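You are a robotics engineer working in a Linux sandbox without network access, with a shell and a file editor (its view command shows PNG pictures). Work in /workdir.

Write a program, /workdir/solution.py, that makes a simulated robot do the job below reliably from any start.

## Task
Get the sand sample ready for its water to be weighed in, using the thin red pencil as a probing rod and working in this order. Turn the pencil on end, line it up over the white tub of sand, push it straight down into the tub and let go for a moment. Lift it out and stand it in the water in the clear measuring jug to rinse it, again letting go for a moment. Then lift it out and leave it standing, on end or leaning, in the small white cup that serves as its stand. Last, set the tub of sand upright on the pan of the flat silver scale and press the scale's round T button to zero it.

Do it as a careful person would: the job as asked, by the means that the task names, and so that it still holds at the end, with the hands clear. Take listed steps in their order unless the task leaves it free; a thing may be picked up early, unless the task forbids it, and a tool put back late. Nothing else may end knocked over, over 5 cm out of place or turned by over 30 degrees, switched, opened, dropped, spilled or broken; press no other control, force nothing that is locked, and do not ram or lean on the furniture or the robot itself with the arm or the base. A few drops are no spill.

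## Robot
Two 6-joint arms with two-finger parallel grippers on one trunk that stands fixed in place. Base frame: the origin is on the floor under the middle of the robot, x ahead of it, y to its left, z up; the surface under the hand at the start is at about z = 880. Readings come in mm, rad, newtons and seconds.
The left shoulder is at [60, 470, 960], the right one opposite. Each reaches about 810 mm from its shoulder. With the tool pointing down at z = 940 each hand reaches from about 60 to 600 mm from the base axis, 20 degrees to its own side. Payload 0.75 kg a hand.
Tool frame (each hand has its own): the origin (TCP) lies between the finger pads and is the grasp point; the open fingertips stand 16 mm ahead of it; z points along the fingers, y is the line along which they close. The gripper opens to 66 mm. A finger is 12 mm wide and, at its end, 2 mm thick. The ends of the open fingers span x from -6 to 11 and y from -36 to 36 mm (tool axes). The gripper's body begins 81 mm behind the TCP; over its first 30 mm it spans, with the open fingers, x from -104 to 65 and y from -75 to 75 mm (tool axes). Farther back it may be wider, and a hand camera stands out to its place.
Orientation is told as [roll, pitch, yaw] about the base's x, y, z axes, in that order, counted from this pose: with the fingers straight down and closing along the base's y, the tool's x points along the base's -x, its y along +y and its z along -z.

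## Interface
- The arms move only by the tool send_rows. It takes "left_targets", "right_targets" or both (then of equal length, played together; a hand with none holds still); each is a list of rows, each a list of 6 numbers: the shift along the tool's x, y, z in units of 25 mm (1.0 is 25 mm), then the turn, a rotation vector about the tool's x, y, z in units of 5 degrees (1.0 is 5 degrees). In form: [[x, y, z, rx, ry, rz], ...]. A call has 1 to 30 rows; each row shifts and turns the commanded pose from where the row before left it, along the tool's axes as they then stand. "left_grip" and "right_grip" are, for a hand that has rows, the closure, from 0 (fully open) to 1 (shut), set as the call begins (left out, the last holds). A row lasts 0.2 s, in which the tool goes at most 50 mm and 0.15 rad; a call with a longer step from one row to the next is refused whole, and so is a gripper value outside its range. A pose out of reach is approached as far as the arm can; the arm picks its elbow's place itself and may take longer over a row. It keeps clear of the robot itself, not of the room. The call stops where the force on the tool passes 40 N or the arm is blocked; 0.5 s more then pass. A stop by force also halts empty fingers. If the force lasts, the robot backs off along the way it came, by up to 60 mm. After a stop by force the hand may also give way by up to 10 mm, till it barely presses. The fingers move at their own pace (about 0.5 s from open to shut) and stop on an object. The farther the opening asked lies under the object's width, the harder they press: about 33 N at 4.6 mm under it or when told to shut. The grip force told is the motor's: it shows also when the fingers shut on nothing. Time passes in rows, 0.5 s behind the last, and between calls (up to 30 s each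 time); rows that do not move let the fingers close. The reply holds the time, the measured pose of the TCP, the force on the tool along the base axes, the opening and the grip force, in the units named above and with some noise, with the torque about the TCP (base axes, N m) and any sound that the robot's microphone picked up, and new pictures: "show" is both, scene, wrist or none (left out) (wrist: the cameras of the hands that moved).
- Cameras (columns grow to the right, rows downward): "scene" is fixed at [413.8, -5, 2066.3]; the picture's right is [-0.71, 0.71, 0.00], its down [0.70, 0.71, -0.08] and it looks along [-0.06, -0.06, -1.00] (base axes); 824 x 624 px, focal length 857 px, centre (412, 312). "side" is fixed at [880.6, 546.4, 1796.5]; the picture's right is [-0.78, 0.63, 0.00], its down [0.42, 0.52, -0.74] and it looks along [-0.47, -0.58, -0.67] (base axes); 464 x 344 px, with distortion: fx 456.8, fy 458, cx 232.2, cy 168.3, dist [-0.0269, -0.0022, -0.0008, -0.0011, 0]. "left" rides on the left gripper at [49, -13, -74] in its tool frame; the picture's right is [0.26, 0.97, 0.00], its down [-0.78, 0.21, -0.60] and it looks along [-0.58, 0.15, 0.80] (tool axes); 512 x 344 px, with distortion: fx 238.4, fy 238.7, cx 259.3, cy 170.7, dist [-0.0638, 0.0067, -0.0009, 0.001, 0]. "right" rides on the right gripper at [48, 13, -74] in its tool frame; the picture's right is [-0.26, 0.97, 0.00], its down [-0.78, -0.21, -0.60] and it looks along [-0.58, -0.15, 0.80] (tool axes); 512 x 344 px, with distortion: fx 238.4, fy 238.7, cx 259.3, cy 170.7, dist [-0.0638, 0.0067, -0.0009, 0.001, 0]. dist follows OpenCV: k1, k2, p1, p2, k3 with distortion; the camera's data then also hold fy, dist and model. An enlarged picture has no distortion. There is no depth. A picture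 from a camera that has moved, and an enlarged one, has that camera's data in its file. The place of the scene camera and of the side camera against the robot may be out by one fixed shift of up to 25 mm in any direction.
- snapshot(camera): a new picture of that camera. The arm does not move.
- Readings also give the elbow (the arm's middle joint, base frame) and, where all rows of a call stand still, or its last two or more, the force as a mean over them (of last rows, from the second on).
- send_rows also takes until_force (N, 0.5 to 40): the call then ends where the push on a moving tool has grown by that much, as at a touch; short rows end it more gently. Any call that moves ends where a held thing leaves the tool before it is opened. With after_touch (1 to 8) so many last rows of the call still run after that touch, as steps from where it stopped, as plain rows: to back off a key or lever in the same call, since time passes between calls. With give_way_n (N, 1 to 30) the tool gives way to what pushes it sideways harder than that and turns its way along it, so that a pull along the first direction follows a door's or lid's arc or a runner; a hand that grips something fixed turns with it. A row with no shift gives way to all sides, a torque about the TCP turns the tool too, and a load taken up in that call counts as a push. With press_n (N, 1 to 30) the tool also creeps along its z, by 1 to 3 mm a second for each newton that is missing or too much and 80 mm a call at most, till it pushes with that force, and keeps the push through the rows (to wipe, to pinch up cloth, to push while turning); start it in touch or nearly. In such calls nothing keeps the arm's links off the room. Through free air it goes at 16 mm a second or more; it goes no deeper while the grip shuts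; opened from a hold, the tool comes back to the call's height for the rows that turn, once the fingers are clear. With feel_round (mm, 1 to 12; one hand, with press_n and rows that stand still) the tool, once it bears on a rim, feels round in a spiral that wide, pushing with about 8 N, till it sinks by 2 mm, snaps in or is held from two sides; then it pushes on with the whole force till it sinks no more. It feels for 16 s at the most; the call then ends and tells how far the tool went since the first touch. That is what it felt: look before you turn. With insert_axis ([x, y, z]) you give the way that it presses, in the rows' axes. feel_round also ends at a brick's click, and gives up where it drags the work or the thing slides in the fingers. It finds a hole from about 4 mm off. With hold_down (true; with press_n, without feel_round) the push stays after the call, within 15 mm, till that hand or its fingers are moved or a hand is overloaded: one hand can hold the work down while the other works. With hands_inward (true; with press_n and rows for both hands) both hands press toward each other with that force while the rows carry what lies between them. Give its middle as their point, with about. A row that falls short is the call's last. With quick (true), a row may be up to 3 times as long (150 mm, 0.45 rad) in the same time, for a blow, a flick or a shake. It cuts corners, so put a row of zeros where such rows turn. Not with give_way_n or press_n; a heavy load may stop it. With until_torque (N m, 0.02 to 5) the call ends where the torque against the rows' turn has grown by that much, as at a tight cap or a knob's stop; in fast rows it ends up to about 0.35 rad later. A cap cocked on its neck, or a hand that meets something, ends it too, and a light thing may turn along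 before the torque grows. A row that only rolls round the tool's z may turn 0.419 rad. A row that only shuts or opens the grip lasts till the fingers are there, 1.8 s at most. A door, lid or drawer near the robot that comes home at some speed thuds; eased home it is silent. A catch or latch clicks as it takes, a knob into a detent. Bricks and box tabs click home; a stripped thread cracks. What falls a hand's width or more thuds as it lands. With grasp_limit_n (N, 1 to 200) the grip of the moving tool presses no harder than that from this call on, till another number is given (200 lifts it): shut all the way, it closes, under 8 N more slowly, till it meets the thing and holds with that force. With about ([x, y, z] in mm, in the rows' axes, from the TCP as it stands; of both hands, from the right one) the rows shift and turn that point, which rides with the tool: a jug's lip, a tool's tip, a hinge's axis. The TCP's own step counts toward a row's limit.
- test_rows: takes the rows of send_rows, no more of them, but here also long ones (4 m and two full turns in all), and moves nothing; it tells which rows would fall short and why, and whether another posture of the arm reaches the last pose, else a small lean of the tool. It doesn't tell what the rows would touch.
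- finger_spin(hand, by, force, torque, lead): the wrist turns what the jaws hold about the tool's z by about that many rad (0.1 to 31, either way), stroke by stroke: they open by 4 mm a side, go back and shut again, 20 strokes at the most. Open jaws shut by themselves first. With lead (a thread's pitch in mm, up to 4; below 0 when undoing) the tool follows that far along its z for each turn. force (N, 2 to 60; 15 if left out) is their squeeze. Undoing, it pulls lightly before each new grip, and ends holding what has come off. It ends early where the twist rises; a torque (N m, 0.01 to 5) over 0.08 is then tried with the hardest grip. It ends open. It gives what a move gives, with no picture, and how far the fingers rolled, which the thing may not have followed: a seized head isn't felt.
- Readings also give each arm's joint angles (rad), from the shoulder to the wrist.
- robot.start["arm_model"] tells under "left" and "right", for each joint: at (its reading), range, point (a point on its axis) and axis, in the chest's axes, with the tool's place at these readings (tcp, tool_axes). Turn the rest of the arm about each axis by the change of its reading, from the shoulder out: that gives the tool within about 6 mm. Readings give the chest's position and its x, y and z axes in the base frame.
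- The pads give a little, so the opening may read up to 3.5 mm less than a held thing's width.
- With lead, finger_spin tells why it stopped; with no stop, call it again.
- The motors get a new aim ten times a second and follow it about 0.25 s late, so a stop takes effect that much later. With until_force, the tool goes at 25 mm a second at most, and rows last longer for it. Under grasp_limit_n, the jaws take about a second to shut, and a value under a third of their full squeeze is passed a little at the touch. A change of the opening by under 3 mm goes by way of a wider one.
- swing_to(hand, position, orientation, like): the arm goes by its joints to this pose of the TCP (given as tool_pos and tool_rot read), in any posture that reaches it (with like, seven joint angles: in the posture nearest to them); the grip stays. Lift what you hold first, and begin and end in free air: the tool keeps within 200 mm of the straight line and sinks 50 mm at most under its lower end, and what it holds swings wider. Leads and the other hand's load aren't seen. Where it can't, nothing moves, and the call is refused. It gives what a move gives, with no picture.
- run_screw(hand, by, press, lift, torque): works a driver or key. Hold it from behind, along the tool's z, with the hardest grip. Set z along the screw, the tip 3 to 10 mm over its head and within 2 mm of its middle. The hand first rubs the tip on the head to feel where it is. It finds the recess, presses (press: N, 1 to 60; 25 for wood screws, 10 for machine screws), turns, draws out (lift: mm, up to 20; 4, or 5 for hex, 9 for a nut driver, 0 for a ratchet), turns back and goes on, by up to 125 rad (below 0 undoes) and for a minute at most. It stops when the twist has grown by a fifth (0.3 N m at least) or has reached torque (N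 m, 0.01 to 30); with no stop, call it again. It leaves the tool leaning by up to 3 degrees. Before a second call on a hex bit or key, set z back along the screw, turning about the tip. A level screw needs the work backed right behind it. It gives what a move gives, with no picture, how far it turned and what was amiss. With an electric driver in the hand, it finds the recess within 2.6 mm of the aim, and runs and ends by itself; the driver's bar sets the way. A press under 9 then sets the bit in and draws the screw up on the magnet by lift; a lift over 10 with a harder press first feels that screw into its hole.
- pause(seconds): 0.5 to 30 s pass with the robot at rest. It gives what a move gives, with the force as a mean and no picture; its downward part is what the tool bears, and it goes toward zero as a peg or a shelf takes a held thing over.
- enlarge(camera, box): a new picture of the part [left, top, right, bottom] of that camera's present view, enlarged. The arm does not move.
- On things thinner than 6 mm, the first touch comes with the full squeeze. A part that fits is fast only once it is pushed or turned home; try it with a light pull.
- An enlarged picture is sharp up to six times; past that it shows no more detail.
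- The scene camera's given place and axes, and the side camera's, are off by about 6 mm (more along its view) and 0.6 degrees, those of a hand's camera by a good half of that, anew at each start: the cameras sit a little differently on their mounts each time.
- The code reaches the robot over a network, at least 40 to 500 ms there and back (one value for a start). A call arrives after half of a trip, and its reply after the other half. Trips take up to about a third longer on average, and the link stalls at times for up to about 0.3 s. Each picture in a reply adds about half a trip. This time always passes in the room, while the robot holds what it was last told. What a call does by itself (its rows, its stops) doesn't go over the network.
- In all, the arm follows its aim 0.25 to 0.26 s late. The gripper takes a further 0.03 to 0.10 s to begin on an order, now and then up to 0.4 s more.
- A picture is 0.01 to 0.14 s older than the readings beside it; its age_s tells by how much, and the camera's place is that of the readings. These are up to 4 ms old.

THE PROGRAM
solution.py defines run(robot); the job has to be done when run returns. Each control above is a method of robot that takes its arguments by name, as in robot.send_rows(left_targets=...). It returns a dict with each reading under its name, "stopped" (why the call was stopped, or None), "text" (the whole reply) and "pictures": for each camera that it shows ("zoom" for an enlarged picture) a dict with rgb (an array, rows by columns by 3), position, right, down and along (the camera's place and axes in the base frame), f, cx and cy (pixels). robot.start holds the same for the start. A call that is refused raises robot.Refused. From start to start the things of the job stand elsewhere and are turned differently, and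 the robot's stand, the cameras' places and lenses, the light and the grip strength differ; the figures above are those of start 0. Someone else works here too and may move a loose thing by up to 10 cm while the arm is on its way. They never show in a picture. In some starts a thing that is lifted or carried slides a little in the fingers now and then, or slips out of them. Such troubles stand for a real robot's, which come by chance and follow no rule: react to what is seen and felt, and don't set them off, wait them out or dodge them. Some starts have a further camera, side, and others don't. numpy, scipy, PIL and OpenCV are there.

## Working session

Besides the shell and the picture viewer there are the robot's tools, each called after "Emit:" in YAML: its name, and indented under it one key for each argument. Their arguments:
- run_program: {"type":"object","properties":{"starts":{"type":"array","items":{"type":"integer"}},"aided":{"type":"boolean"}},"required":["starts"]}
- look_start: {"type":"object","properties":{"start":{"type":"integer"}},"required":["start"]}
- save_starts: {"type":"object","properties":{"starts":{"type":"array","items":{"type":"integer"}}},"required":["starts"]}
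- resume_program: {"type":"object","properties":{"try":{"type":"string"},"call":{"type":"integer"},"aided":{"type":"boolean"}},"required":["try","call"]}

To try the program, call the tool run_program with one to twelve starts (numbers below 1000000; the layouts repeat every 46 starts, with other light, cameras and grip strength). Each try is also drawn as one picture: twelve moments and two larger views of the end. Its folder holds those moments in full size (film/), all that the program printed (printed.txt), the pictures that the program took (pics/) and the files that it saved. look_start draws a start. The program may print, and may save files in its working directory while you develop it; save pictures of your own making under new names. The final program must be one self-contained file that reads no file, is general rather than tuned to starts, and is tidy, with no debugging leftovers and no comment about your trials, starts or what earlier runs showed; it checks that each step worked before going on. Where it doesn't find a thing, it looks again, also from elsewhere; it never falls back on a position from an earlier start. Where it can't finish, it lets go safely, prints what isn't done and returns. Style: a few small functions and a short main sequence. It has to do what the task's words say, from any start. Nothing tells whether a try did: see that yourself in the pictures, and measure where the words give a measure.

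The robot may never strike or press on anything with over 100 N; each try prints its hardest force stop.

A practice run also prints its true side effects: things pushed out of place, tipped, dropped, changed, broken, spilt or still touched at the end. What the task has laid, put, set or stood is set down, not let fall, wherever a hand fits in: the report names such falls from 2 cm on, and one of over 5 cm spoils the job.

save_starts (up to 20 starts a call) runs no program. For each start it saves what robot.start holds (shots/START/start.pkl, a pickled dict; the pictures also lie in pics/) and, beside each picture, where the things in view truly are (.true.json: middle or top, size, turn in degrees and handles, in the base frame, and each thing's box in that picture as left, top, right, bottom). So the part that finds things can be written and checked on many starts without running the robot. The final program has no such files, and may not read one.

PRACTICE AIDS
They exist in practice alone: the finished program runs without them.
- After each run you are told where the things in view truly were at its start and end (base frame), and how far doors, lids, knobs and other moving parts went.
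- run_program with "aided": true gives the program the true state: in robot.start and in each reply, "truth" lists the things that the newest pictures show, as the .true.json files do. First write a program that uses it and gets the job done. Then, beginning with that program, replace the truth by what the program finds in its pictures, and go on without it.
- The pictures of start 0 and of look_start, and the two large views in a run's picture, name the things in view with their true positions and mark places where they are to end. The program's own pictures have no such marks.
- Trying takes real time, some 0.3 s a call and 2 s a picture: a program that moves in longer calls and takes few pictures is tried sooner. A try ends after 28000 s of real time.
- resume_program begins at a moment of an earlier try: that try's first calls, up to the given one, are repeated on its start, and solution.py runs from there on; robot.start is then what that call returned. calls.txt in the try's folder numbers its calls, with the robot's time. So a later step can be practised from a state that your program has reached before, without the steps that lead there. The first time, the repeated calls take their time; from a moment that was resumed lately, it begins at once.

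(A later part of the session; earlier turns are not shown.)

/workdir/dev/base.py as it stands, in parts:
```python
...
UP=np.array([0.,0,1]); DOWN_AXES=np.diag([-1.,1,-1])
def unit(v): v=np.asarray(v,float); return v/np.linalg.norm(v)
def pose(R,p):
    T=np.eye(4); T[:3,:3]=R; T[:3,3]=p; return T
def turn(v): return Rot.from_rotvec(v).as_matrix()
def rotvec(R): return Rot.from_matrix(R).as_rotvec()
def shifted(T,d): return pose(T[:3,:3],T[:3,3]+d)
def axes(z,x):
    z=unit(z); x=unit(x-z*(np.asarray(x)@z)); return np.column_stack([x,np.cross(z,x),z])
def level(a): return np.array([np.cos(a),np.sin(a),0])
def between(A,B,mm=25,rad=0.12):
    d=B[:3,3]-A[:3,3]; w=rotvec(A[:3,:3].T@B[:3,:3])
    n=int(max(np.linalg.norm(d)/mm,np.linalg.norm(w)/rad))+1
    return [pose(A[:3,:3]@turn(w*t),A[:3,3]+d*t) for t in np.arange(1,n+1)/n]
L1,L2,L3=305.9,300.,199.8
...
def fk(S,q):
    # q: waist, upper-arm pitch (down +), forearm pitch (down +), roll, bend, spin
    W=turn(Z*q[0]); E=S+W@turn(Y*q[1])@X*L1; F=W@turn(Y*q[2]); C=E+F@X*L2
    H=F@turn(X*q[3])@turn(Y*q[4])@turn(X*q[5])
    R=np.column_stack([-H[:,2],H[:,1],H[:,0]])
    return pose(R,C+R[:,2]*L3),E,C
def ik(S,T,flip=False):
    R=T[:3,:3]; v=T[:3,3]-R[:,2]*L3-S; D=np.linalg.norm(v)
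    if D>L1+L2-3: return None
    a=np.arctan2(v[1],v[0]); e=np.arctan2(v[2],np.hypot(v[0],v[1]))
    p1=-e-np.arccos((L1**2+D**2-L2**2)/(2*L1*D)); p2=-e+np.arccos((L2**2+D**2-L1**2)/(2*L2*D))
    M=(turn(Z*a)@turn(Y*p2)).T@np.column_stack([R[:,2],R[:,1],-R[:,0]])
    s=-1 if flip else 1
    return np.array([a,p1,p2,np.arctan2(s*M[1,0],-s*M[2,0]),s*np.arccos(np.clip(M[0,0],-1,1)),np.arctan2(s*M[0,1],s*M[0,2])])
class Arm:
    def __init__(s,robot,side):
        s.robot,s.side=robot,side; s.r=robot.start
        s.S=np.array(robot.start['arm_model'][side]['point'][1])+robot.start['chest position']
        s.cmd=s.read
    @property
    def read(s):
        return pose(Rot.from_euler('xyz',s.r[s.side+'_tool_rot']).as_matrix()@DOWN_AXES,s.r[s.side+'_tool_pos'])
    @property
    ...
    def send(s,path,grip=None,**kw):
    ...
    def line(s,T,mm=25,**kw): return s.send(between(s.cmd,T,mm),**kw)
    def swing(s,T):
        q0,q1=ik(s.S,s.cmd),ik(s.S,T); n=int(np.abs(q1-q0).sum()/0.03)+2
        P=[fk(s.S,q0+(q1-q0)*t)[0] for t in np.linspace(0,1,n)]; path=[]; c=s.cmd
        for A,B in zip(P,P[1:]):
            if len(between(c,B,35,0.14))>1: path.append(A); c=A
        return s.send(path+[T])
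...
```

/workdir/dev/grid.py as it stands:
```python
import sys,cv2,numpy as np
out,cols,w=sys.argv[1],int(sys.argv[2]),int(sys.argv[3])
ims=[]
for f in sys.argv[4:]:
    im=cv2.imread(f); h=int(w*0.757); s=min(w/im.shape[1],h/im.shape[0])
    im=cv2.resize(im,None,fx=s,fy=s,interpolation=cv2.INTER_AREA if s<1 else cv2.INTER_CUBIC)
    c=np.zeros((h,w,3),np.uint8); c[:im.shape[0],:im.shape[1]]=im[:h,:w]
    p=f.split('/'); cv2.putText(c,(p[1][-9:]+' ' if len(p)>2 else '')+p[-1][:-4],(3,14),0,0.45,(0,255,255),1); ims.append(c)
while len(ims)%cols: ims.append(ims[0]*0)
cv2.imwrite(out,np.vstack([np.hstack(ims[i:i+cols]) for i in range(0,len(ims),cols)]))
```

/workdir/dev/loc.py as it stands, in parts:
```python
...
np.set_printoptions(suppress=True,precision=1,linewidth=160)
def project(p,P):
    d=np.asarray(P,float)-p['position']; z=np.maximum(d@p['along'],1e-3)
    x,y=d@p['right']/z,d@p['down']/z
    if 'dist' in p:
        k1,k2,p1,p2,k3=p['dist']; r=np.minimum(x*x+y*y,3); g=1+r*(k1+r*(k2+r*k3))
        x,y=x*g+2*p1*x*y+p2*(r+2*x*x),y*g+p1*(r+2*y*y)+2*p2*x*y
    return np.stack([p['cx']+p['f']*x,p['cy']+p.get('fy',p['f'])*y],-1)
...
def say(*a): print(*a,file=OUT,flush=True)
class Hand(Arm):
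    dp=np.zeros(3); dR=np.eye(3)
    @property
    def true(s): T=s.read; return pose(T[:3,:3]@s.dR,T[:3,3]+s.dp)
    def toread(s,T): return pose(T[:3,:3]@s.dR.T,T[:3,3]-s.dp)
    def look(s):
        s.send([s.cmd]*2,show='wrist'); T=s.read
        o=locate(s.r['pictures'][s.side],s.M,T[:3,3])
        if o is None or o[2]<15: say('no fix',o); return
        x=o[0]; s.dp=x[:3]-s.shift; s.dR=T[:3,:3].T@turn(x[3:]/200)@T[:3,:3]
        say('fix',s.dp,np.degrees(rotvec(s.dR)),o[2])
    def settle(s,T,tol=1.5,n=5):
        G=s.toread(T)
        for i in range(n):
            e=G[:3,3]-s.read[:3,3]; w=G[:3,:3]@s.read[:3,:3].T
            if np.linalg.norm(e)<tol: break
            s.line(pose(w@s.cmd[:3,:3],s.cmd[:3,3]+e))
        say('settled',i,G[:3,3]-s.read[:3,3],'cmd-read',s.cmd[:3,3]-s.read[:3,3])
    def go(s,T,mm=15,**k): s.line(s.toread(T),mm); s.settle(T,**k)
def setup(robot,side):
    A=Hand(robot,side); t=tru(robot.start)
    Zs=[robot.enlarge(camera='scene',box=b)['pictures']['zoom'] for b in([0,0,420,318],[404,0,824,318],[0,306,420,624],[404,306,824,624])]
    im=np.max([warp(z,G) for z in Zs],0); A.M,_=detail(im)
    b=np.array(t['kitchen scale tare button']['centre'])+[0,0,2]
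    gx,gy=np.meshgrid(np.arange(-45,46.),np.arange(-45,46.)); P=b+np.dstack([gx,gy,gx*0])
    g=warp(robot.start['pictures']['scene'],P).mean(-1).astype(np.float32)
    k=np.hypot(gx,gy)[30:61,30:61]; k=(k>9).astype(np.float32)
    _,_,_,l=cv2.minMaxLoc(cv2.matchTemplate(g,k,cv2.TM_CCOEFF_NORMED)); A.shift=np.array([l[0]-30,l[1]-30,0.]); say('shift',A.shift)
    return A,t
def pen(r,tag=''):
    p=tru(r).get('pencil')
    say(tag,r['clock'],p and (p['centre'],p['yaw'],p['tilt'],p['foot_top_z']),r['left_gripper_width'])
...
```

```bash
cd /workdir; cat runs/006_start1/out.txt | head -30; python3 dev/grid.py dev/a.png 3 512 $(ls runs/006_start1/pics/*left.png | sed -n 2,7p)
```

```text
shift [  4. -21.   0.]
fix [ 0.9 -9.5  1.7] [ 0.3 -1.1  1.8] 118
settled 4 [-0.1 -0.4  2.4] cmd-read [ 1.2 -0.9 18.6]
fix [ 1.4 -9.   2.2] [ 0.4 -1.   2. ] 107
settled 4 [-1.6 -0.6 -3.1] cmd-read [-11.9  -1.7 -19. ]
fix [ 1.4 -8.8  2.6] [ 0.4 -1.   2. ] 50
gripped 28.6 ([397.0, 221.0, 884.0], 74.0, 3, [880.0, 888.0]) 9.2
lifted 31.6 ([397.0, 221.0, 884.0], 74.0, 0, [880.0, 888.0]) 9.5
fix [-2.5 -0.6  3. ] [0.7 0.2 3.2] 103
settled 2 [0.3 0.4 0.5] cmd-read [ 4.4 -1.4 -2.9]
fix [-2.4  0.2  2.5] [0.6 0.3 3.2] 94
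above 47.4 ([397.0, 221.0, 884.0], 74.0, 0, [880.0, 888.0]) 9.5
settled 4 [-0.6  0.4 -0.8] cmd-read [-0.6  0.2 26.7]
fix [-2.8 -0.   2.4] [0.4 0.3 3.4] 100
in 55.3 ([397.0, 221.0, 884.0], 74.0, 0, [880.0, 888.0]) 9.5
[1.8, 0.1, -8.7]
[ 422.6  -81.8 1062. ] [6.0, -12.8, -1.8] [0.22, 0.25, 0.2]
push 57.0 ([397.0, 221.0, 884.0], 74.0, 0, [880.0, 888.0]) 9.5
[ 423.2  -82.7 1062.9] [12.2, -21.7, 2.9] [0.19, 0.23, 0.23]
push 58.0 ([397.0, 221.0, 884.0], 74.0, 0, [880.0, 888.0]) 9.5
[ 423.1  -82.8 1061.8] [9.7, -19.0, 3.4] [0.17, 0.19, 0.18]
push 59.1 ([397.0, 221.0, 884.0], 74.0, 0, [880.0, 888.0]) 9.5
[ 423.   -82.4 1058.9] [9.5, -18.6, 3.7] [0.22, 0.2, 0.21]
push 60.2 ([397.0, 221.0, 884.0], 74.0, 0, [880.0, 888.0]) 9.5
[ 422.7  -82.1 1056.1] [9.7, -18.2, 3.8] [0.21, 0.2, 0.26]
push 61.3 ([397.0, 221.0, 884.0], 74.0, 0, [880.0, 888.0]) 9.5
[ 422.4  -82.3 1055.3] [7.4, -15.6, 3.9] [0.2, 0.21, 0.2]
push 62.4 ([397.0, 221.0, 884.0], 74.0, 0, [880.0, 888.0]) 9.5
[ 422.3  -81.9 1051.9] [6.3, -14.4, 3.9] [0.22, 0.21, 0.24]
push 63.5 ([397.0, 221.0, 884.0], 74.0, 0, [880.0, 888.0]) 9.5
```

View /workdir/dev/a.png

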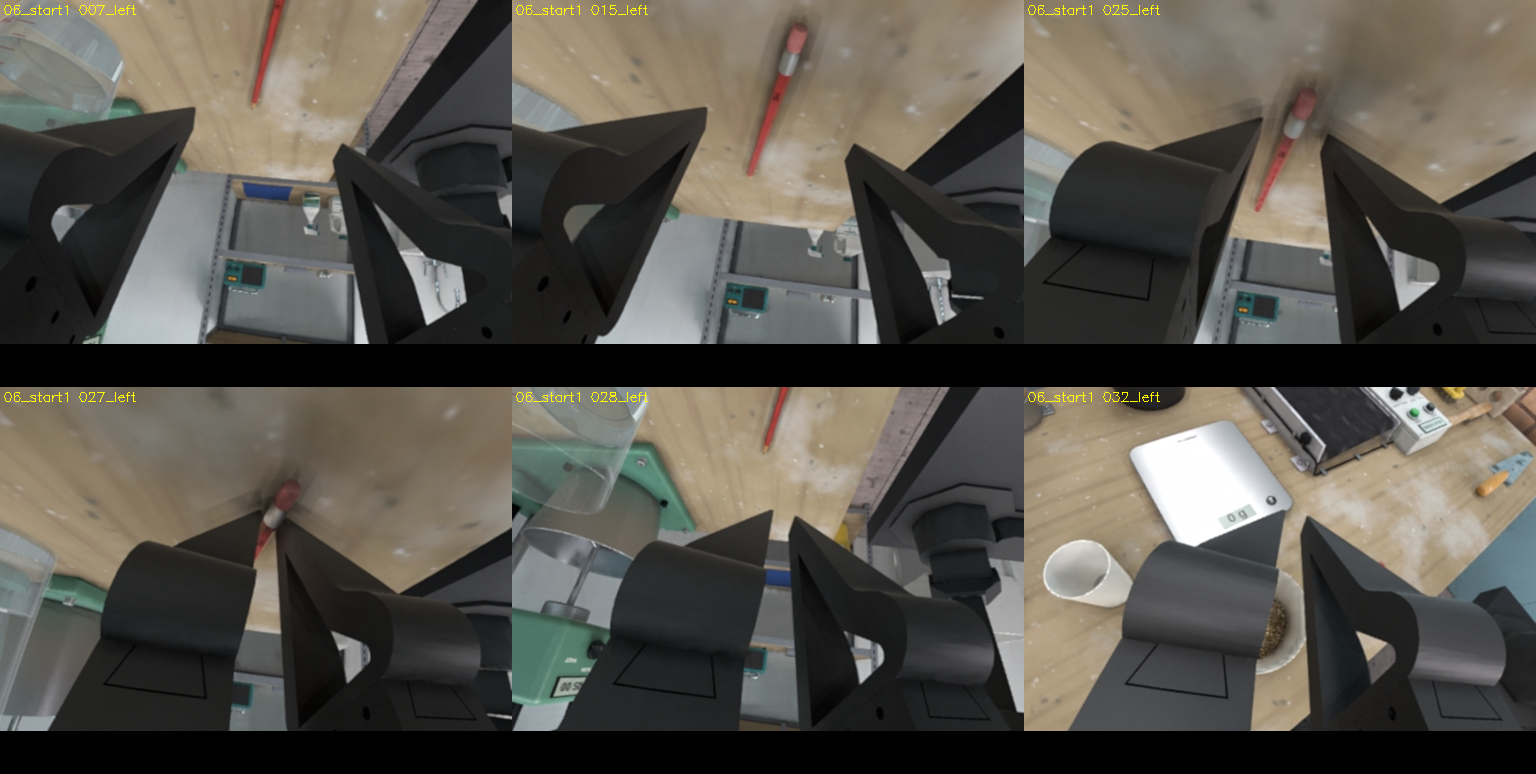

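```bash
cd /workdir; cat > dev/exp3.py <<'E'
def run(robot):
    rng=np.random.default_rng(1); log=[]
    for side,sg in(('left',1),('right',-1)):
      A=Arm(robot,side)
      def at(p,az,down,up=True):
        p=np.array(p,float)*[1,sg,1]
        a=np.arctan2(p[1]-A.S[1],p[0]-A.S[0])+np.radians(az)*sg; b=np.radians(down)
        z=level(a)*np.cos(b)-UP*np.sin(b); x=level(a)*np.sin(b)+UP*np.cos(b)
        return pose(axes(z,x if up else -x),p)
      home=A.cmd
      L=[at([300,300,1020],0,90,False),at([400,150,1020],30,90),at([400,150,1100],20,60),at([420,-20,1120],20,40),at([420,-80,1100],20,10),at([520,180,1120],20,40),at([580,40,1120],20,25)]
      for T in (L if sg>0 else L[::3]):
        q=ik(A.S,T)
        for i in range(16):
            c0=A.cmd
            if i==0: A.swing(T)
            else:
                s=rng.choice([0.3,1,1]); dq=rng.uniform(-.05,.05,6)*s; q1=np.clip(ik(A.S,A.cmd)+dq,q-.06,q+.06)
                A.send(between(A.cmd,fk(A.S,q1)[0],8,0.03))
            log.append((side,i,ik(A.S,A.cmd),ik(A.S,A.read),A.cmd,A.read,A.r[side+'_wrist_force']))
      A.swing(shifted(A.cmd,UP*40)); A.swing(home)
    pickle.dump(log,open('log.pkl','wb'))
E
cat dev/base.py dev/exp3.py > solution.py
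```

```text
(no output)
```

Emit:
run_program:
  starts: [7,23]

```text
start 7: the program ran to its end; ended at 200 s after 164 calls; force stops 0; side effects: none; picture: runs/007_start7/film.png
truly, at the start (base frame, mm): pencil middle [318.0, 260.0, 884.0], turned -122.0 degrees; sand tub middle [356.0, 105.0, 923.0], turned -171.0 degrees; measuring jug middle [613.0, 278.0, 952.0], turned -168.0 degrees; dosing cup middle [614.0, 112.0, 923.0], turned 133.0 degrees; kitchen scale pan top [643.0, -80.0, 898.0], turned -90.0 degrees; kitchen scale tare button middle [538.0, -145.0, 899.0], slid to -0.0 (shut 0.0, open 2.0); mixer switch middle [616.0, 510.0, 1157.0], turned to -60.0 degrees (shut -60.0, open 60.0); gauging trowel middle [380.0, -705.0, 908.0], turned -90.0 degrees; belt start button middle [604.0, -506.0, 943.0], slid to -0.0 (shut 0.0, open 4.0); belt stop button middle [604.0, -572.0, 943.0], slid to -0.0 (shut 0.0, open 4.0); marker pen middle [345.0, -180.0, 889.0], turned -90.0 degrees; belt direction switch middle [667.0, -506.0, 944.0], turned to -35.0 degrees (shut -35.0, open 35.0); mixer paddle middle [690.0, 510.0, 977.0], turned to -0.0 degrees (shut 0.0, open 360.0); belt speed switch middle [667.0, -572.0, 944.0], turned to -35.0 degrees (shut -35.0, open 35.0); mixing bowl middle [690.0, 510.0, 965.0], turned -90.0 degrees
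truly, at the end (base frame, mm): pencil middle [318.0, 260.0, 884.0], turned -122.0 degrees; sand tub middle [356.0, 105.0, 923.0], turned -171.0 degrees; measuring jug middle [613.0, 278.0, 952.0], turned -168.0 degrees; dosing cup middle [614.0, 112.0, 923.0], turned 133.0 degrees; kitchen scale pan top [643.0, -80.0, 898.0], turned -90.0 degrees; kitchen scale tare button middle [538.0, -145.0, 899.0], slid to -0.0 (shut 0.0, open 2.0); mixer switch middle [616.0, 510.0, 1157.0], turned to -60.0 degrees (shut -60.0, open 60.0); gauging trowel middle [380.0, -705.0, 908.0], turned -90.0 degrees; belt start button middle [604.0, -506.0, 943.0], slid to -0.0 (shut 0.0, open 4.0); belt stop button middle [604.0, -572.0, 943.0], slid to -0.0 (shut 0.0, open 4.0); marker pen middle [345.0, -180.0, 889.0], turned -90.0 degrees; belt direction switch middle [667.0, -506.0, 944.0], turned to -35.0 degrees (shut -35.0, open 35.0); mixer paddle middle [690.0, 510.0, 977.0], turned to -0.0 degrees (shut 0.0, open 360.0); belt speed switch middle [667.0, -572.0, 944.0], turned to -35.0 degrees (shut -35.0, open 35.0); mixing bowl middle [690.0, 510.0, 965.0], turned -90.0 degrees
truly, parts that move: kitchen scale tare button slides from 0 (shut) to 2 (open) mm: -0 at the start, -0 to -0 on the way, -0 at the end; mixer switch turns from -60 (shut) to 60 (open) degrees: -60 at the start, -60 to -60 on the way, -60 at the end; belt start button slides from 0 (shut) to 4 (open) mm: -0 at the start, -0 to -0 on the way, -0 at the end; belt stop button slides from 0 (shut) to 4 (open) mm: -0 at the start, -0 to -0 on the way, -0 at the end; belt direction switch turns from -35 (shut) to 35 (open) degrees: -35 at the start, -35 to -35 on the way, -35 at the end; mixer paddle turns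 from 0 (shut) to 360 (open) degrees: -0 at the start, -0 to -0 on the way, -0 at the end; belt speed switch turns from -35 (shut) to 35 (open) degrees: -35 at the start, -35 to -35 on the way, -35 at the end; mixer head slides from 0 (shut) to 170 (open) mm: 0 at the start, 0 to 0 on the way, 0 at the end

start 23: the program ran to its end; ended at 225 s after 164 calls; force stops 0; side effects: none; picture: runs/007_start23/film.png
truly, at the start (base frame, mm): pencil middle [275.0, 329.0, 884.0], turned 72.0 degrees; sand tub middle [316.0, 33.0, 923.0], turned 16.0 degrees; measuring jug middle [617.0, 267.0, 952.0], turned -176.0 degrees; dosing cup middle [563.0, 126.0, 923.0], turned 89.0 degrees; kitchen scale pan top [628.0, -39.0, 898.0], turned -90.0 degrees; kitchen scale tare button middle [523.0, -104.0, 899.0], slid to -0.0 (shut 0.0, open 2.0); mixer switch middle [566.0, 510.0, 1157.0], turned to -60.0 degrees (shut -60.0, open 60.0); gauging trowel middle [330.0, -705.0, 908.0], turned -90.0 degrees; belt start button middle [554.0, -506.0, 943.0], slid to -0.0 (shut 0.0, open 4.0); belt stop button middle [554.0, -572.0, 943.0], slid to -0.0 (shut 0.0, open 4.0); belt direction switch middle [617.0, -506.0, 944.0], turned to -35.0 degrees (shut -35.0, open 35.0); mixer paddle middle [640.0, 510.0, 977.0], turned to -0.0 degrees (shut 0.0, open 360.0); belt speed switch middle [617.0, -572.0, 944.0], turned to -35.0 degrees (shut -35.0, open 35.0); mixing bowl middle [640.0, 510.0, 965.0], turned -90.0 degrees; marker pen middle [330.0, -139.0, 889.0], turned -90.0 degrees; mixer head middle [725.0, 510.0, 1180.0], slid to 0.0 (shut 0.0, open 170.0)
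truly, at the end (base frame, mm): pencil middle [275.0, 329.0, 884.0], turned 72.0 degrees; sand tub middle [316.0, 33.0, 923.0], turned 16.0 degrees; measuring jug middle [617.0, 267.0, 952.0], turned -176.0 degrees; dosing cup middle [563.0, 126.0, 923.0], turned 89.0 degrees; kitchen scale pan top [628.0, -39.0, 898.0], turned -90.0 degrees; kitchen scale tare button middle [523.0, -104.0, 899.0], slid to -0.0 (shut 0.0, open 2.0); mixer switch middle [566.0, 510.0, 1157.0], turned to -60.0 degrees (shut -60.0, open 60.0); gauging trowel middle [330.0, -705.0, 908.0], turned -90.0 degrees; belt start button middle [554.0, -506.0, 943.0], slid to -0.0 (shut 0.0, open 4.0); belt stop button middle [554.0, -572.0, 943.0], slid to -0.0 (shut 0.0, open 4.0); belt direction switch middle [617.0, -506.0, 944.0], turned to -35.0 degrees (shut -35.0, open 35.0); mixer paddle middle [640.0, 510.0, 977.0], turned to -0.0 degrees (shut 0.0, open 360.0); belt speed switch middle [617.0, -572.0, 944.0], turned to -35.0 degrees (shut -35.0, open 35.0); mixing bowl middle [640.0, 510.0, 965.0], turned -90.0 degrees; marker pen middle [330.0, -139.0, 889.0], turned -90.0 degrees; mixer head middle [725.0, 510.0, 1180.0], slid to 0.0 (shut 0.0, open 170.0)
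truly, parts that move: kitchen scale tare button slides from 0 (shut) to 2 (open) mm: -0 at the start, -0 to -0 on the way, -0 at the end; mixer switch turns from -60 (shut) to 60 (open) degrees: -60 at the start, -60 to -60 on the way, -60 at the end; belt start button slides from 0 (shut) to 4 (open) mm: -0 at the start, -0 to -0 on the way, -0 at the end; belt stop button slides from 0 (shut) to 4 (open) mm: -0 at the start, -0 to -0 on the way, -0 at the end; belt direction switch turns from -35 (shut) to 35 (open) degrees: -35 at the start, -35 to -35 on the way, -35 at the end; mixer paddle turns from 0 (shut) to 360 (open) degrees: -0 at the start, -0 to -0 on the way, -0 at the end; belt speed switch turns from -35 (shut) to 35 (open) degrees: -35 at the start, -35 to -35 on the way, -35 at the end; mixer head slides from 0 (shut) to 170 (open) mm: 0 at the start, 0 to 0 on the way, 0 at the end
```

```bash
cd /workdir; cat > dev/lag.py <<'E'
import sys; sys.path.insert(0,'dev')
from base import *
np.set_printoptions(suppress=True,precision=2,linewidth=170)
im=np.full((2*330,3*520,3),255,np.uint8)
for run,mk in(('runs/007_start7',2),('runs/007_start23',-1)):
    L=pickle.load(open(run+'/log.pkl','rb'))
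    C=np.array([l[2] for l in L]); M=np.array([l[3] for l in L]); E=np.degrees(M-C); dM=np.degrees(np.diff(M,axis=0,prepend=M[:1]))
    for j in range(6):
        ox,oy=(j%3)*520+20,(j//3)*330+165
        for k in(-2,-1,0,1,2): cv2.line(im,(ox,oy-k*65),(ox+480,oy-k*65),(200,200,200) if k else (0,0,0))
        for i in range(len(L)):
            col=(0,0,255) if dM[i,j]>.3 else (255,0,0) if dM[i,j]<-.3 else (160,200,160)
            cv2.circle(im,(ox+3*i,int(oy-E[i,j]*65)),3 if mk>0 else 2,col,1 if mk>0 else -1)
    for b in range(0,len(L),16):
        s=slice(b+1,b+16); up=np.array([np.median(E[s,j][dM[s,j]>.3]) for j in range(6)]); dn=np.array([np.median(E[s,j][dM[s,j]<-.3]) for j in range(6)])
        print(L[b][0][0],np.degrees(C[b]).round(),'mid',(up+dn)/2,'half',(dn-up)/2)
cv2.imwrite('dev/a.png',im)
E
python3 dev/lag.py 2>/dev/null
```

```text
l [-35. -90.   9.  -0.  81.   0.] mid [-0.3   0.44  0.81  0.34  0.22 -0.25] half [0.2  0.73 0.41 0.12 0.2  0.27]
l [-43. -57.  -1.   0.  91. 150.] mid [-0.15  1.08  0.72  0.39  0.32  0.01] half [ 0.16  1.1  -0.43  0.13  0.2   0.18]
l [-49. -76.  -3.  13.  66. 152.] mid [-0.27   nan  1.38  0.49  0.21 -0.27] half [0.15  nan 0.18 0.19 0.07 0.18]
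l [-60. -57.  -6.  26.  52. 146.] mid [-0.18  1.26  1.28  0.54  0.27  0.09] half [ 0.18  1.15  1.24 -0.    0.15  0.01]
l [-65. -53.  13.  94.  28.  80.] mid [-0.09  1.26  1.43  0.44 -0.18  0.1 ] half [ 0.2   1.11 -0.61 -0.    0.23 -0.11]
l [-40. -70.  -0.  29.  47. 141.] mid [-0.23  0.86  1.05  0.33  0.11 -0.27] half [ 0.13  1.07 -0.32  0.08  0.27  0.15]
l [-47. -47.  -4.  41.  39. 134.] mid [-0.12  1.25  0.72  0.13  0.2   0.05] half [ 0.15  1.33 -0.08 -0.11  0.03 -0.08]
r [ 35. -90.   9.  -0.  81.   0.] mid [ 0.16  0.39  0.78 -0.35  0.07  0.16] half [0.19 0.79 0.62 0.15 0.31 0.18]
r [  60.  -56.   -6.  -26.   52. -146.] mid [ 0.22  1.34  1.95 -0.52  0.25  0.18] half [ 0.14  1.15  0.04  0.32  0.4  -0.07]
r [  47.  -47.   -4.  -41.   39. -134.] mid [ 0.09  1.45  1.07 -0.42  0.25  0.05] half [ 0.07  1.15 -0.23  0.02  0.19  0.07]
l [-35. -90.   9.   0.  81.  -0.] mid [-0.18  0.33  0.95  0.37  0.1  -0.29] half [0.21 0.84 0.11 0.12 0.25 0.3 ]
l [-43. -57.  -1.   0.  91. 150.] mid [-0.09  1.03  0.78  0.45  0.22 -0.13] half [ 0.2   1.13 -0.49  0.16  0.27  0.11]
l [-49. -76.  -3.  13.  66. 152.] mid [-0.3    nan  1.52  0.54  0.18 -0.25] half [0.3   nan 0.16 0.16 0.11 0.14]
l [-60. -56.  -6.  25.  52. 146.] mid [-0.19  1.34  1.24  0.46  0.4  -0.01] half [ 0.22  1.18  0.96  0.05  0.02 -0.01]
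l [-65. -53.  13.  94.  28.  81.] mid [-0.13  1.27  1.43  0.45  0.19 -0.19] half [ 0.17  1.19 -0.36 -0.17  0.08 -0.17]
l [-40. -70.  -0.  29.  47. 141.] mid [-0.26  0.94  1.42  0.47  0.3  -0.3 ] half [ 0.12  1.04 -0.21  0.04  0.18  0.15]
l [-47. -47.  -4.  41.  39. 134.] mid [-0.11   nan  0.57  0.03  0.42  0.13] half [ 0.16   nan  0.15 -0.05  0.25 -0.22]
r [ 35. -90.   9.  -0.  81.   0.] mid [ 0.16  0.33  0.82 -0.45  0.07  0.15] half [0.17 0.74 0.46 0.12 0.23 0.23]
r [  60.  -56.   -6.  -25.   52. -146.] mid [ 0.25  1.22  1.98 -0.75  0.15  0.24] half [0.14 1.08 0.28 0.24 0.22 0.03]
r [  47.  -47.   -4.  -41.   39. -134.] mid [ 0.16  1.33  1.17 -0.3   0.33 -0.13] half [ 0.12  1.07 -0.75 -0.05  0.14  0.07]
```

View /workdir/dev/a.png

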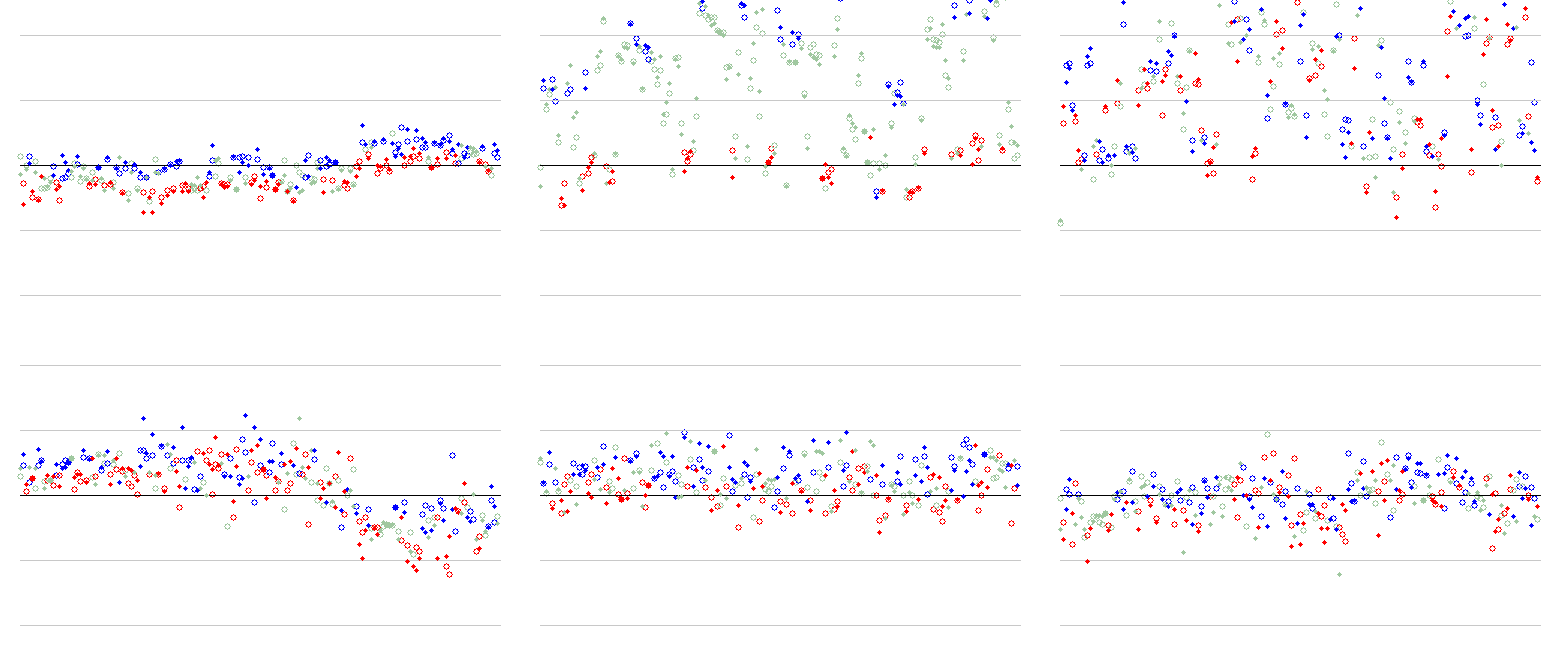

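```bash
cd /workdir; cat > dev/lag.py <<'E'
import sys; sys.path.insert(0,'dev')
from base import *
from scipy.optimize import least_squares
np.set_printoptions(suppress=True,precision=2,linewidth=170)
for run in('runs/007_start7','runs/007_start23'):
    L=pickle.load(open(run+'/log.pkl','rb'))
    C0=np.array([l[2] for l in L]); M0=np.array([l[3] for l in L]); C=np.degrees(C0); M=np.degrees(M0)
    C[:,2]-=C[:,1]; M[:,2]-=M[:,1]
    S=np.array([[60,470 if l[0]=='left' else -470,960] for l in L]); F=[fk(s,q) for s,q in zip(S,M0)]
    r=lambda a,b:np.hypot(*(a-b)[:2])
    rw=np.array([r(f[2],s) for f,s in zip(F,S)]); rt=np.array([r(f[0][:3,3],s) for f,s in zip(F,S)]); re=L1*np.cos(M0[:,1])
    for j in range(6):
        lev={1:(0.7*rw+0.3*rt+0.5*re)/500,2:(0.7*rw+0.3*rt-re)/500}.get(j,rw*0)
        ok=np.array([l[1]>0 for l in L]); prev=np.roll(M[:,j],1)
        def res(x):
            g=x[0]+x[1]*lev; d=np.abs(x[2]+x[3]*lev)
            return np.r_[(np.clip(prev,C[:,j]+g-d,C[:,j]+g+d)-M[:,j])[ok],0.01*x]
        o=least_squares(res,[0,0,.3,0.1]); print(j,o.x,'rms',o.fun.std().round(3),'raw',(M-C)[:,j].std().round(2),lev.min().round(2),lev.max().round(2))
E
python3 dev/lag.py
```

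```text
0 [-0.07  0.    0.18  0.  ] rms 0.172 raw 0.24 0.0 0.0
1 [-0.36  1.3   0.45  0.6 ] rms 0.105 raw 0.92 0.54 1.37
2 [-1.22  2.02  0.81 -0.52] rms 0.235 raw 0.5 0.58 0.7
3 [0.1  0.   0.27 0.  ] rms 0.385 raw 0.44 0.0 0.0
4 [0.19 0.   0.24 0.  ] rms 0.206 raw 0.3 0.0 0.0
5 [-0.04 -0.    0.18  0.  ] rms 0.26 raw 0.32 0.0 0.0
0 [-0.07  0.    0.22  0.  ] rms 0.192 raw 0.27 0.0 0.0
1 [-0.38  1.33  0.53  0.53] rms 0.105 raw 0.92 0.54 1.37
2 [-0.17  0.34  1.03 -1.04] rms 0.259 raw 0.42 0.58 0.7
3 [0.13 0.   0.3  0.  ] rms 0.444 raw 0.51 0.0 0.0
4 [0.25 0.   0.22 0.  ] rms 0.228 raw 0.32 0.0 0.0
5 [-0.13  0.    0.21  0.  ] rms 0.281 raw 0.34 0.0 0.0
```

```bash
cd /workdir; python3 - <<'E'
s=open('dev/base.py').read()
s=s.replace("F=W@turn(Y*q[2])","F=W@turn(Y*(q[1]+q[2]))").replace("return np.array([a,p1,p2,","return np.array([a,p1,p2-p1,")
i,j=s.index('class Arm'),s.index('def proj')
s=s[:i]+'''def lag(S,q,way):
    T,E,C=fk(S,q); lev=np.hypot(*(0.7*C+0.3*T[:3,3]+0.5*E-1.5*S)[:2])/500
    return np.radians(np.array([.17,.42+.5*lev,.35,.2,.2,.17])*way-np.array([0,1.3*lev-.37,.05,0,.2,0]))
class Arm:
    def __init__(s,robot,side):
        s.robot,s.side=robot,side; s.r=robot.start
        s.S=np.array(robot.start['arm_model'][side]['point'][1])+robot.start['chest position']
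        s.cmd=s.read; s.q=ik(s.S,s.read); s.way=np.zeros(6); s.trim=np.zeros(6)
        s.dp=np.zeros(3); s.dR=np.eye(3)
    @property
    def read(s):
        return pose(Rot.from_euler('xyz',s.r[s.side+'_tool_rot']).as_matrix()@DOWN_AXES,s.r[s.side+'_tool_pos'])
    @property
    def true(s): T=s.read; return pose(T[:3,:3]@s.dR,T[:3,3]+s.dp)
    @property
    def aim(s): T=fk(s.S,s.q)[0]; return pose(T[:3,:3]@s.dR,T[:3,3]+s.dp)
    def joints(s,T): return ik(s.S,pose(T[:3,:3]@s.dR.T,T[:3,3]-s.dp))
    @property
    def width(s): return s.r[s.side+'_gripper_width']
    def send(s,path,grip=None,**kw):
        rows=[]; c=s.cmd
        for T in path:
            D=np.linalg.inv(c)@T; c=T
            rows.append([*(D[:3,3]/25),*(rotvec(D[:3,:3])/np.radians(5))])
        if grip is not None: kw[s.side+'_grip']=grip
        for i in range(0,len(rows),30):
            s.r=s.robot.send_rows(**{s.side+'_targets':[[float(x) for x in r] for r in rows[i:i+30]]},**kw)
            if s.r['stopped']:
                say('STOP',s.r['stopped']); s.cmd=s.read; s.q=ik(s.S,s.read); return False
        s.cmd=c; return True
    def follow(s,qs,**kw):
        path=[s.cmd]
        for q in qs:
            s.way=np.clip(s.way+(q-s.q)/0.002,-1,1); s.q=q
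            path+=between(path[-1],fk(s.S,q+lag(s.S,q,s.way)+s.trim)[0],45,.145)
        return s.send(path[1:],**kw)
    def line(s,T,mm=15,**kw): return s.follow([s.joints(P) for P in between(s.aim,T,mm,mm/200)],**kw)
    def swing(s,T):
        q1=s.joints(T); n=int(np.abs(q1-s.q).max()/0.07)+1
        return s.follow(np.linspace(s.q,q1,n+1)[1:])
    def settle(s,tol=1.2,n=4):
        h=[]
        for i in range(n+1):
            h.append(np.linalg.norm(s.aim[:3,3]-s.true[:3,3]))
            if h[-1]<tol or i==n: break
            q=s.q; s.q=ik(s.S,s.read); s.trim=s.trim+q-s.q; s.follow([q])
        say('settled',np.array(h),np.degrees(s.trim))
    def go(s,T,mm=15,**k): s.line(T,mm); s.settle(**k)
    def grip(s,mm,n=4,**kw): return s.send([s.cmd]*n,grip=float(np.clip(1-mm/66,0,1)),**kw)
'''+s[j:]
open('dev/base.py','w').write(s)
s=open('dev/loc.py').read()
i,j=s.index('class Hand'),s.index('    def look')
s=s[:i]+'class Hand(Arm):\n'+s[j:]
i,j=s.index('    def settle'),s.index('def setup')
s=s[:i]+s[j:]
s+='''
def pick(A,t,al,g):
    p=t['pencil']; d=level(np.radians(p['yaw'])); tip=np.array(p['centre'])+d*86
    z=d*np.cos(al)-UP*np.sin(al); R=axes(z,-d); low=R@[11 if al<1.57 else 0,0,16]
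    T=pose(R,tip-d*g-R@[2,0,10]); T[2,3]=880-low[2]
    A.swing(shifted(T,UP*130)); A.look(); A.grip(30,n=1); A.go(shifted(T,UP*25)); A.look(); A.line(shifted(T,-UP*5),mm=5)
    say('touch',A.true[:3,3]-T[:3,3],A.r['left_wrist_force'])
    A.line(shifted(A.true,UP*.5)); say('ease',A.true[:3,3]-T[:3,3],A.r['left_wrist_force'])
    A.grip(0,show='wrist'); pen(A.r,'gripped'); H=A.true
    A.line(shifted(A.aim,UP*200),show='both'); pen(A.r,'lifted')
    tip=H[:3,:3].T@(tip-H[:3,3]); d=H[:3,:3].T@d; say('in hand',tip,d*100); tip[1]=d[1]=0
    return tip,unit(d)
def carry(held,tip,d,az):
    t,e=held; f=level(az); R=axes(d,f)@axes(e,Z).T
    return pose(R,tip-R@t)
'''
open('dev/loc.py','w').write(s)
E
cat > dev/exp2.py <<'E'
def run(robot):
    A,t=setup(robot,'left'); held=pick(A,t,np.radians(60),156)
    c=np.array(t['sand tub']['centre']); c[2]=880; az=np.arctan2(c[1]-A.S[1],c[0]-A.S[0])+np.radians(15)
    H=lambda h:carry(held,c+UP*h,-UP,az)
    A.swing(H(130)); A.look(); A.go(H(110)); A.look(); pen(A.r,'above')
    A.go(H(30)); A.look(); pen(A.r,'in'); say(A.r['left_wrist_force'])
    for h in range(25,-8,-4):
        A.line(H(h),show='wrist' if h<10 else 'none'); say(h,A.true[:3,3]-A.aim[:3,3],A.r['left_wrist_force'],A.r['left_wrist_torque']); pen(A.r,'push')
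    A.line(shifted(A.true,UP*.5))
    A.grip(66,n=1,show='both'); pen(A.r,'open')
    for i in range(3): A.send([A.cmd]*3,show='both'); pen(A.r,'wait')
E
cat dev/base.py dev/loc.py dev/exp2.py > solution.py
```

```text
(no output)
```

Emit:
run_program:
  starts: [1]
  aided: true

```text
start 1: the program ran to its end; ended at 77 s after 43 calls; force stops 0; side effects: none; picture: runs/008_start1/film.png
truly, at the start (base frame, mm): pencil middle [401.0, 220.0, 884.0], turned 76.0 degrees; sand tub middle [422.0, -81.0, 923.0], turned -57.0 degrees; measuring jug middle [615.0, 214.0, 952.0], turned -4.0 degrees; dosing cup middle [565.0, 56.0, 923.0], turned 68.0 degrees; kitchen scale pan top [678.0, -147.0, 898.0], turned -90.0 degrees; kitchen scale tare button middle [573.0, -212.0, 899.0], slid to -0.0 (shut 0.0, open 2.0); mixer switch middle [616.0, 410.0, 1157.0], turned to -60.0 degrees (shut -60.0, open 60.0); marker pen middle [380.0, -247.0, 889.0], turned -90.0 degrees; gauging trowel middle [380.0, -805.0, 908.0], turned -90.0 degrees; belt start button middle [604.0, -606.0, 943.0], slid to -0.0 (shut 0.0, open 4.0); belt stop button middle [604.0, -672.0, 943.0], slid to -0.0 (shut 0.0, open 4.0); mixer paddle middle [690.0, 410.0, 977.0], turned to -0.0 degrees (shut 0.0, open 360.0); mixing bowl middle [690.0, 410.0, 965.0], turned -90.0 degrees; belt direction switch middle [667.0, -606.0, 944.0], turned to -35.0 degrees (shut -35.0, open 35.0)
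truly, at the end (base frame, mm): pencil middle [384.0, -56.0, 956.0], turned -40.0 degrees; sand tub middle [422.0, -81.0, 923.0], turned -57.0 degrees; measuring jug middle [615.0, 214.0, 952.0], turned -4.0 degrees; dosing cup middle [565.0, 56.0, 923.0], turned 68.0 degrees; kitchen scale pan top [678.0, -147.0, 898.0], turned -90.0 degrees; kitchen scale tare button middle [573.0, -212.0, 899.0], slid to -0.0 (shut 0.0, open 2.0); marker pen middle [380.0, -247.0, 889.0], turned -90.0 degrees; kitchen scale middle [660.0, -147.0, 889.0], turned -90.0 degrees; gauging trowel middle [380.0, -805.0, 908.0], turned -90.0 degrees; belt start button middle [604.0, -606.0, 943.0], slid to -0.0 (shut 0.0, open 4.0); belt stop button middle [604.0, -672.0, 943.0], slid to -0.0 (shut 0.0, open 4.0); belt direction switch middle [667.0, -606.0, 944.0], turned to -35.0 degrees (shut -35.0, open 35.0)
truly, parts that move: kitchen scale tare button slides from 0 (shut) to 2 (open) mm: -0 at the start, -0 to -0 on the way, -0 at the end; mixer switch turns from -60 (shut) to 60 (open) degrees: -60 at the start, -60 to -60 on the way, -60 at the end; belt start button slides from 0 (shut) to 4 (open) mm: -0 at the start, -0 to -0 on the way, -0 at the end; belt stop button slides from 0 (shut) to 4 (open) mm: -0 at the start, -0 to -0 on the way, -0 at the end; mixer paddle turns from 0 (shut) to 360 (open) degrees: -0 at the start, -0 to -0 on the way, -0 at the end; belt direction switch turns from -35 (shut) to 35 (open) degrees: -35 at the start, -35 to -35 on the way, -35 at the end
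```

```bash
cd /workdir; R=$(ls -d runs/* | tail -1); cat $R/out.txt; python3 dev/grid.py dev/a.png 3 512 $(ls $R/pics/*left.png | sed -n '4,5p;7p;12,15p') $(ls $R/pics/*scene.png | tail -1) $(ls $R/pics/*side.png | tail -1)
```

```text
shift [  4. -21.   0.]
fix [ 0.6 -9.6  1.6] [ 0.3 -1.1  1.8] 122
settled [3.6 0.6] [ 0.2  0.2  0.3 -0.4  0.  -0.2]
fix [ 1.3 -9.   2.3] [ 0.5 -1.1  2. ] 65
touch [-0.2  0.5  1.7] [8.3, -12.9, 19.8]
ease [-0.4  0.6  1.9] [5.2, -6.9, -4.8]
gripped 23.4 ([399.0, 221.0, 884.0], 75.0, 4, [880.0, 889.0]) 6.7
lifted 27.2 ([399.0, 221.0, 1081.0], 75.0, 4, [1076.0, 1085.0]) 6.7
in hand [-128.4   -2.7   94.7] [-86.6  -1.4  49.9]
fix [-2.4 -0.   2.3] [0.6 0.3 3.2] 102
settled [7.2 3.9 0.7] [ 0.2  0.3 -0.7 -0.6  0.1  0.2]
fix [-2.3  0.5  2.4] [0.6 0.3 3.2] 97
above 50.1 ([420.0, -83.0, 1081.0], 79.0, 90, [995.0, 1167.0]) 6.4
settled [4.  2.  3.1 3.6 0.4] [ 0.1 -0.2 -0.4 -0.1 -0.2 -0.5]
fix [-2.7  0.   2.4] [0.4 0.3 3.3] 109
in 58.3 ([420.0, -83.0, 1002.0], 50.0, 90, [916.0, 1088.0]) 6.4
[1.4, 0.2, -6.6]
25 [-1.3 -1.6  5.7] [5.7, -10.8, 5.3] [0.2, 0.2, 0.22]
push 60.0 ([420.0, -84.0, 1001.0], -24.0, 90, [915.0, 1087.0]) 6.4
21 [-2.  -1.8  5.7] [2.4, -4.1, 5.9] [0.14, 0.14, 0.13]
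push 61.1 ([419.0, -85.0, 997.0], -8.0, 90, [911.0, 1083.0]) 6.4
17 [-1.9 -1.1  6.7] [3.1, -4.9, 6.7] [0.25, 0.21, 0.24]
push 62.1 ([419.0, -84.0, 994.0], -15.0, 90, [908.0, 1080.0]) 6.4
13 [-1.6 -1.6  7.7] [1.4, -4.1, 7.3] [0.17, 0.2, 0.24]
push 63.2 ([420.0, -85.0, 991.0], -18.0, 91, [905.0, 1077.0]) 6.4
9 [-1.7 -1.4  8. ] [2.8, -3.8, 6.7] [0.23, 0.18, 0.24]
push 64.2 ([420.0, -84.0, 987.0], -23.0, 91, [901.0, 1074.0]) 6.4
5 [-1.7 -1.4  7.6] [2.3, -3.4, 6.4] [0.2, 0.19, 0.26]
push 65.4 ([420.0, -84.0, 983.0], -21.0, 91, [897.0, 1069.0]) 6.4
1 [-1.8 -1.3  8.1] [1.6, -4.5, 6.3] [0.21, 0.16, 0.26]
push 66.6 ([420.0, -84.0, 979.0], -25.0, 91, [893.0, 1066.0]) 6.4
-3 [-1.8 -2.6  8.5] [1.2, -4.5, 7.0] [0.21, 0.16, 0.24]
push 67.8 ([420.0, -85.0, 976.0], -27.0, 91, [890.0, 1062.0]) 6.4
-7 [-1.9 -1.8  8.9] [1.5, -4.1, 7.6] [0.2, 0.15, 0.27]
push 69.0 ([420.0, -85.0, 972.0], -27.0, 91, [886.0, 1058.0]) 6.4
open 71.6 ([416.0, -85.0, 971.0], -24.0, 92, [885.0, 1057.0]) 65.6
wait 73.3 ([411.0, -80.0, 971.0], -38.0, 97, [885.0, 1056.0]) 65.6
wait 75.0 ([391.0, -62.0, 962.0], -40.0, 117, [884.0, 1041.0]) 65.6
wait 76.8 ([384.0, -56.0, 956.0], -40.0, 125, [883.0, 1028.0]) 65.6
```

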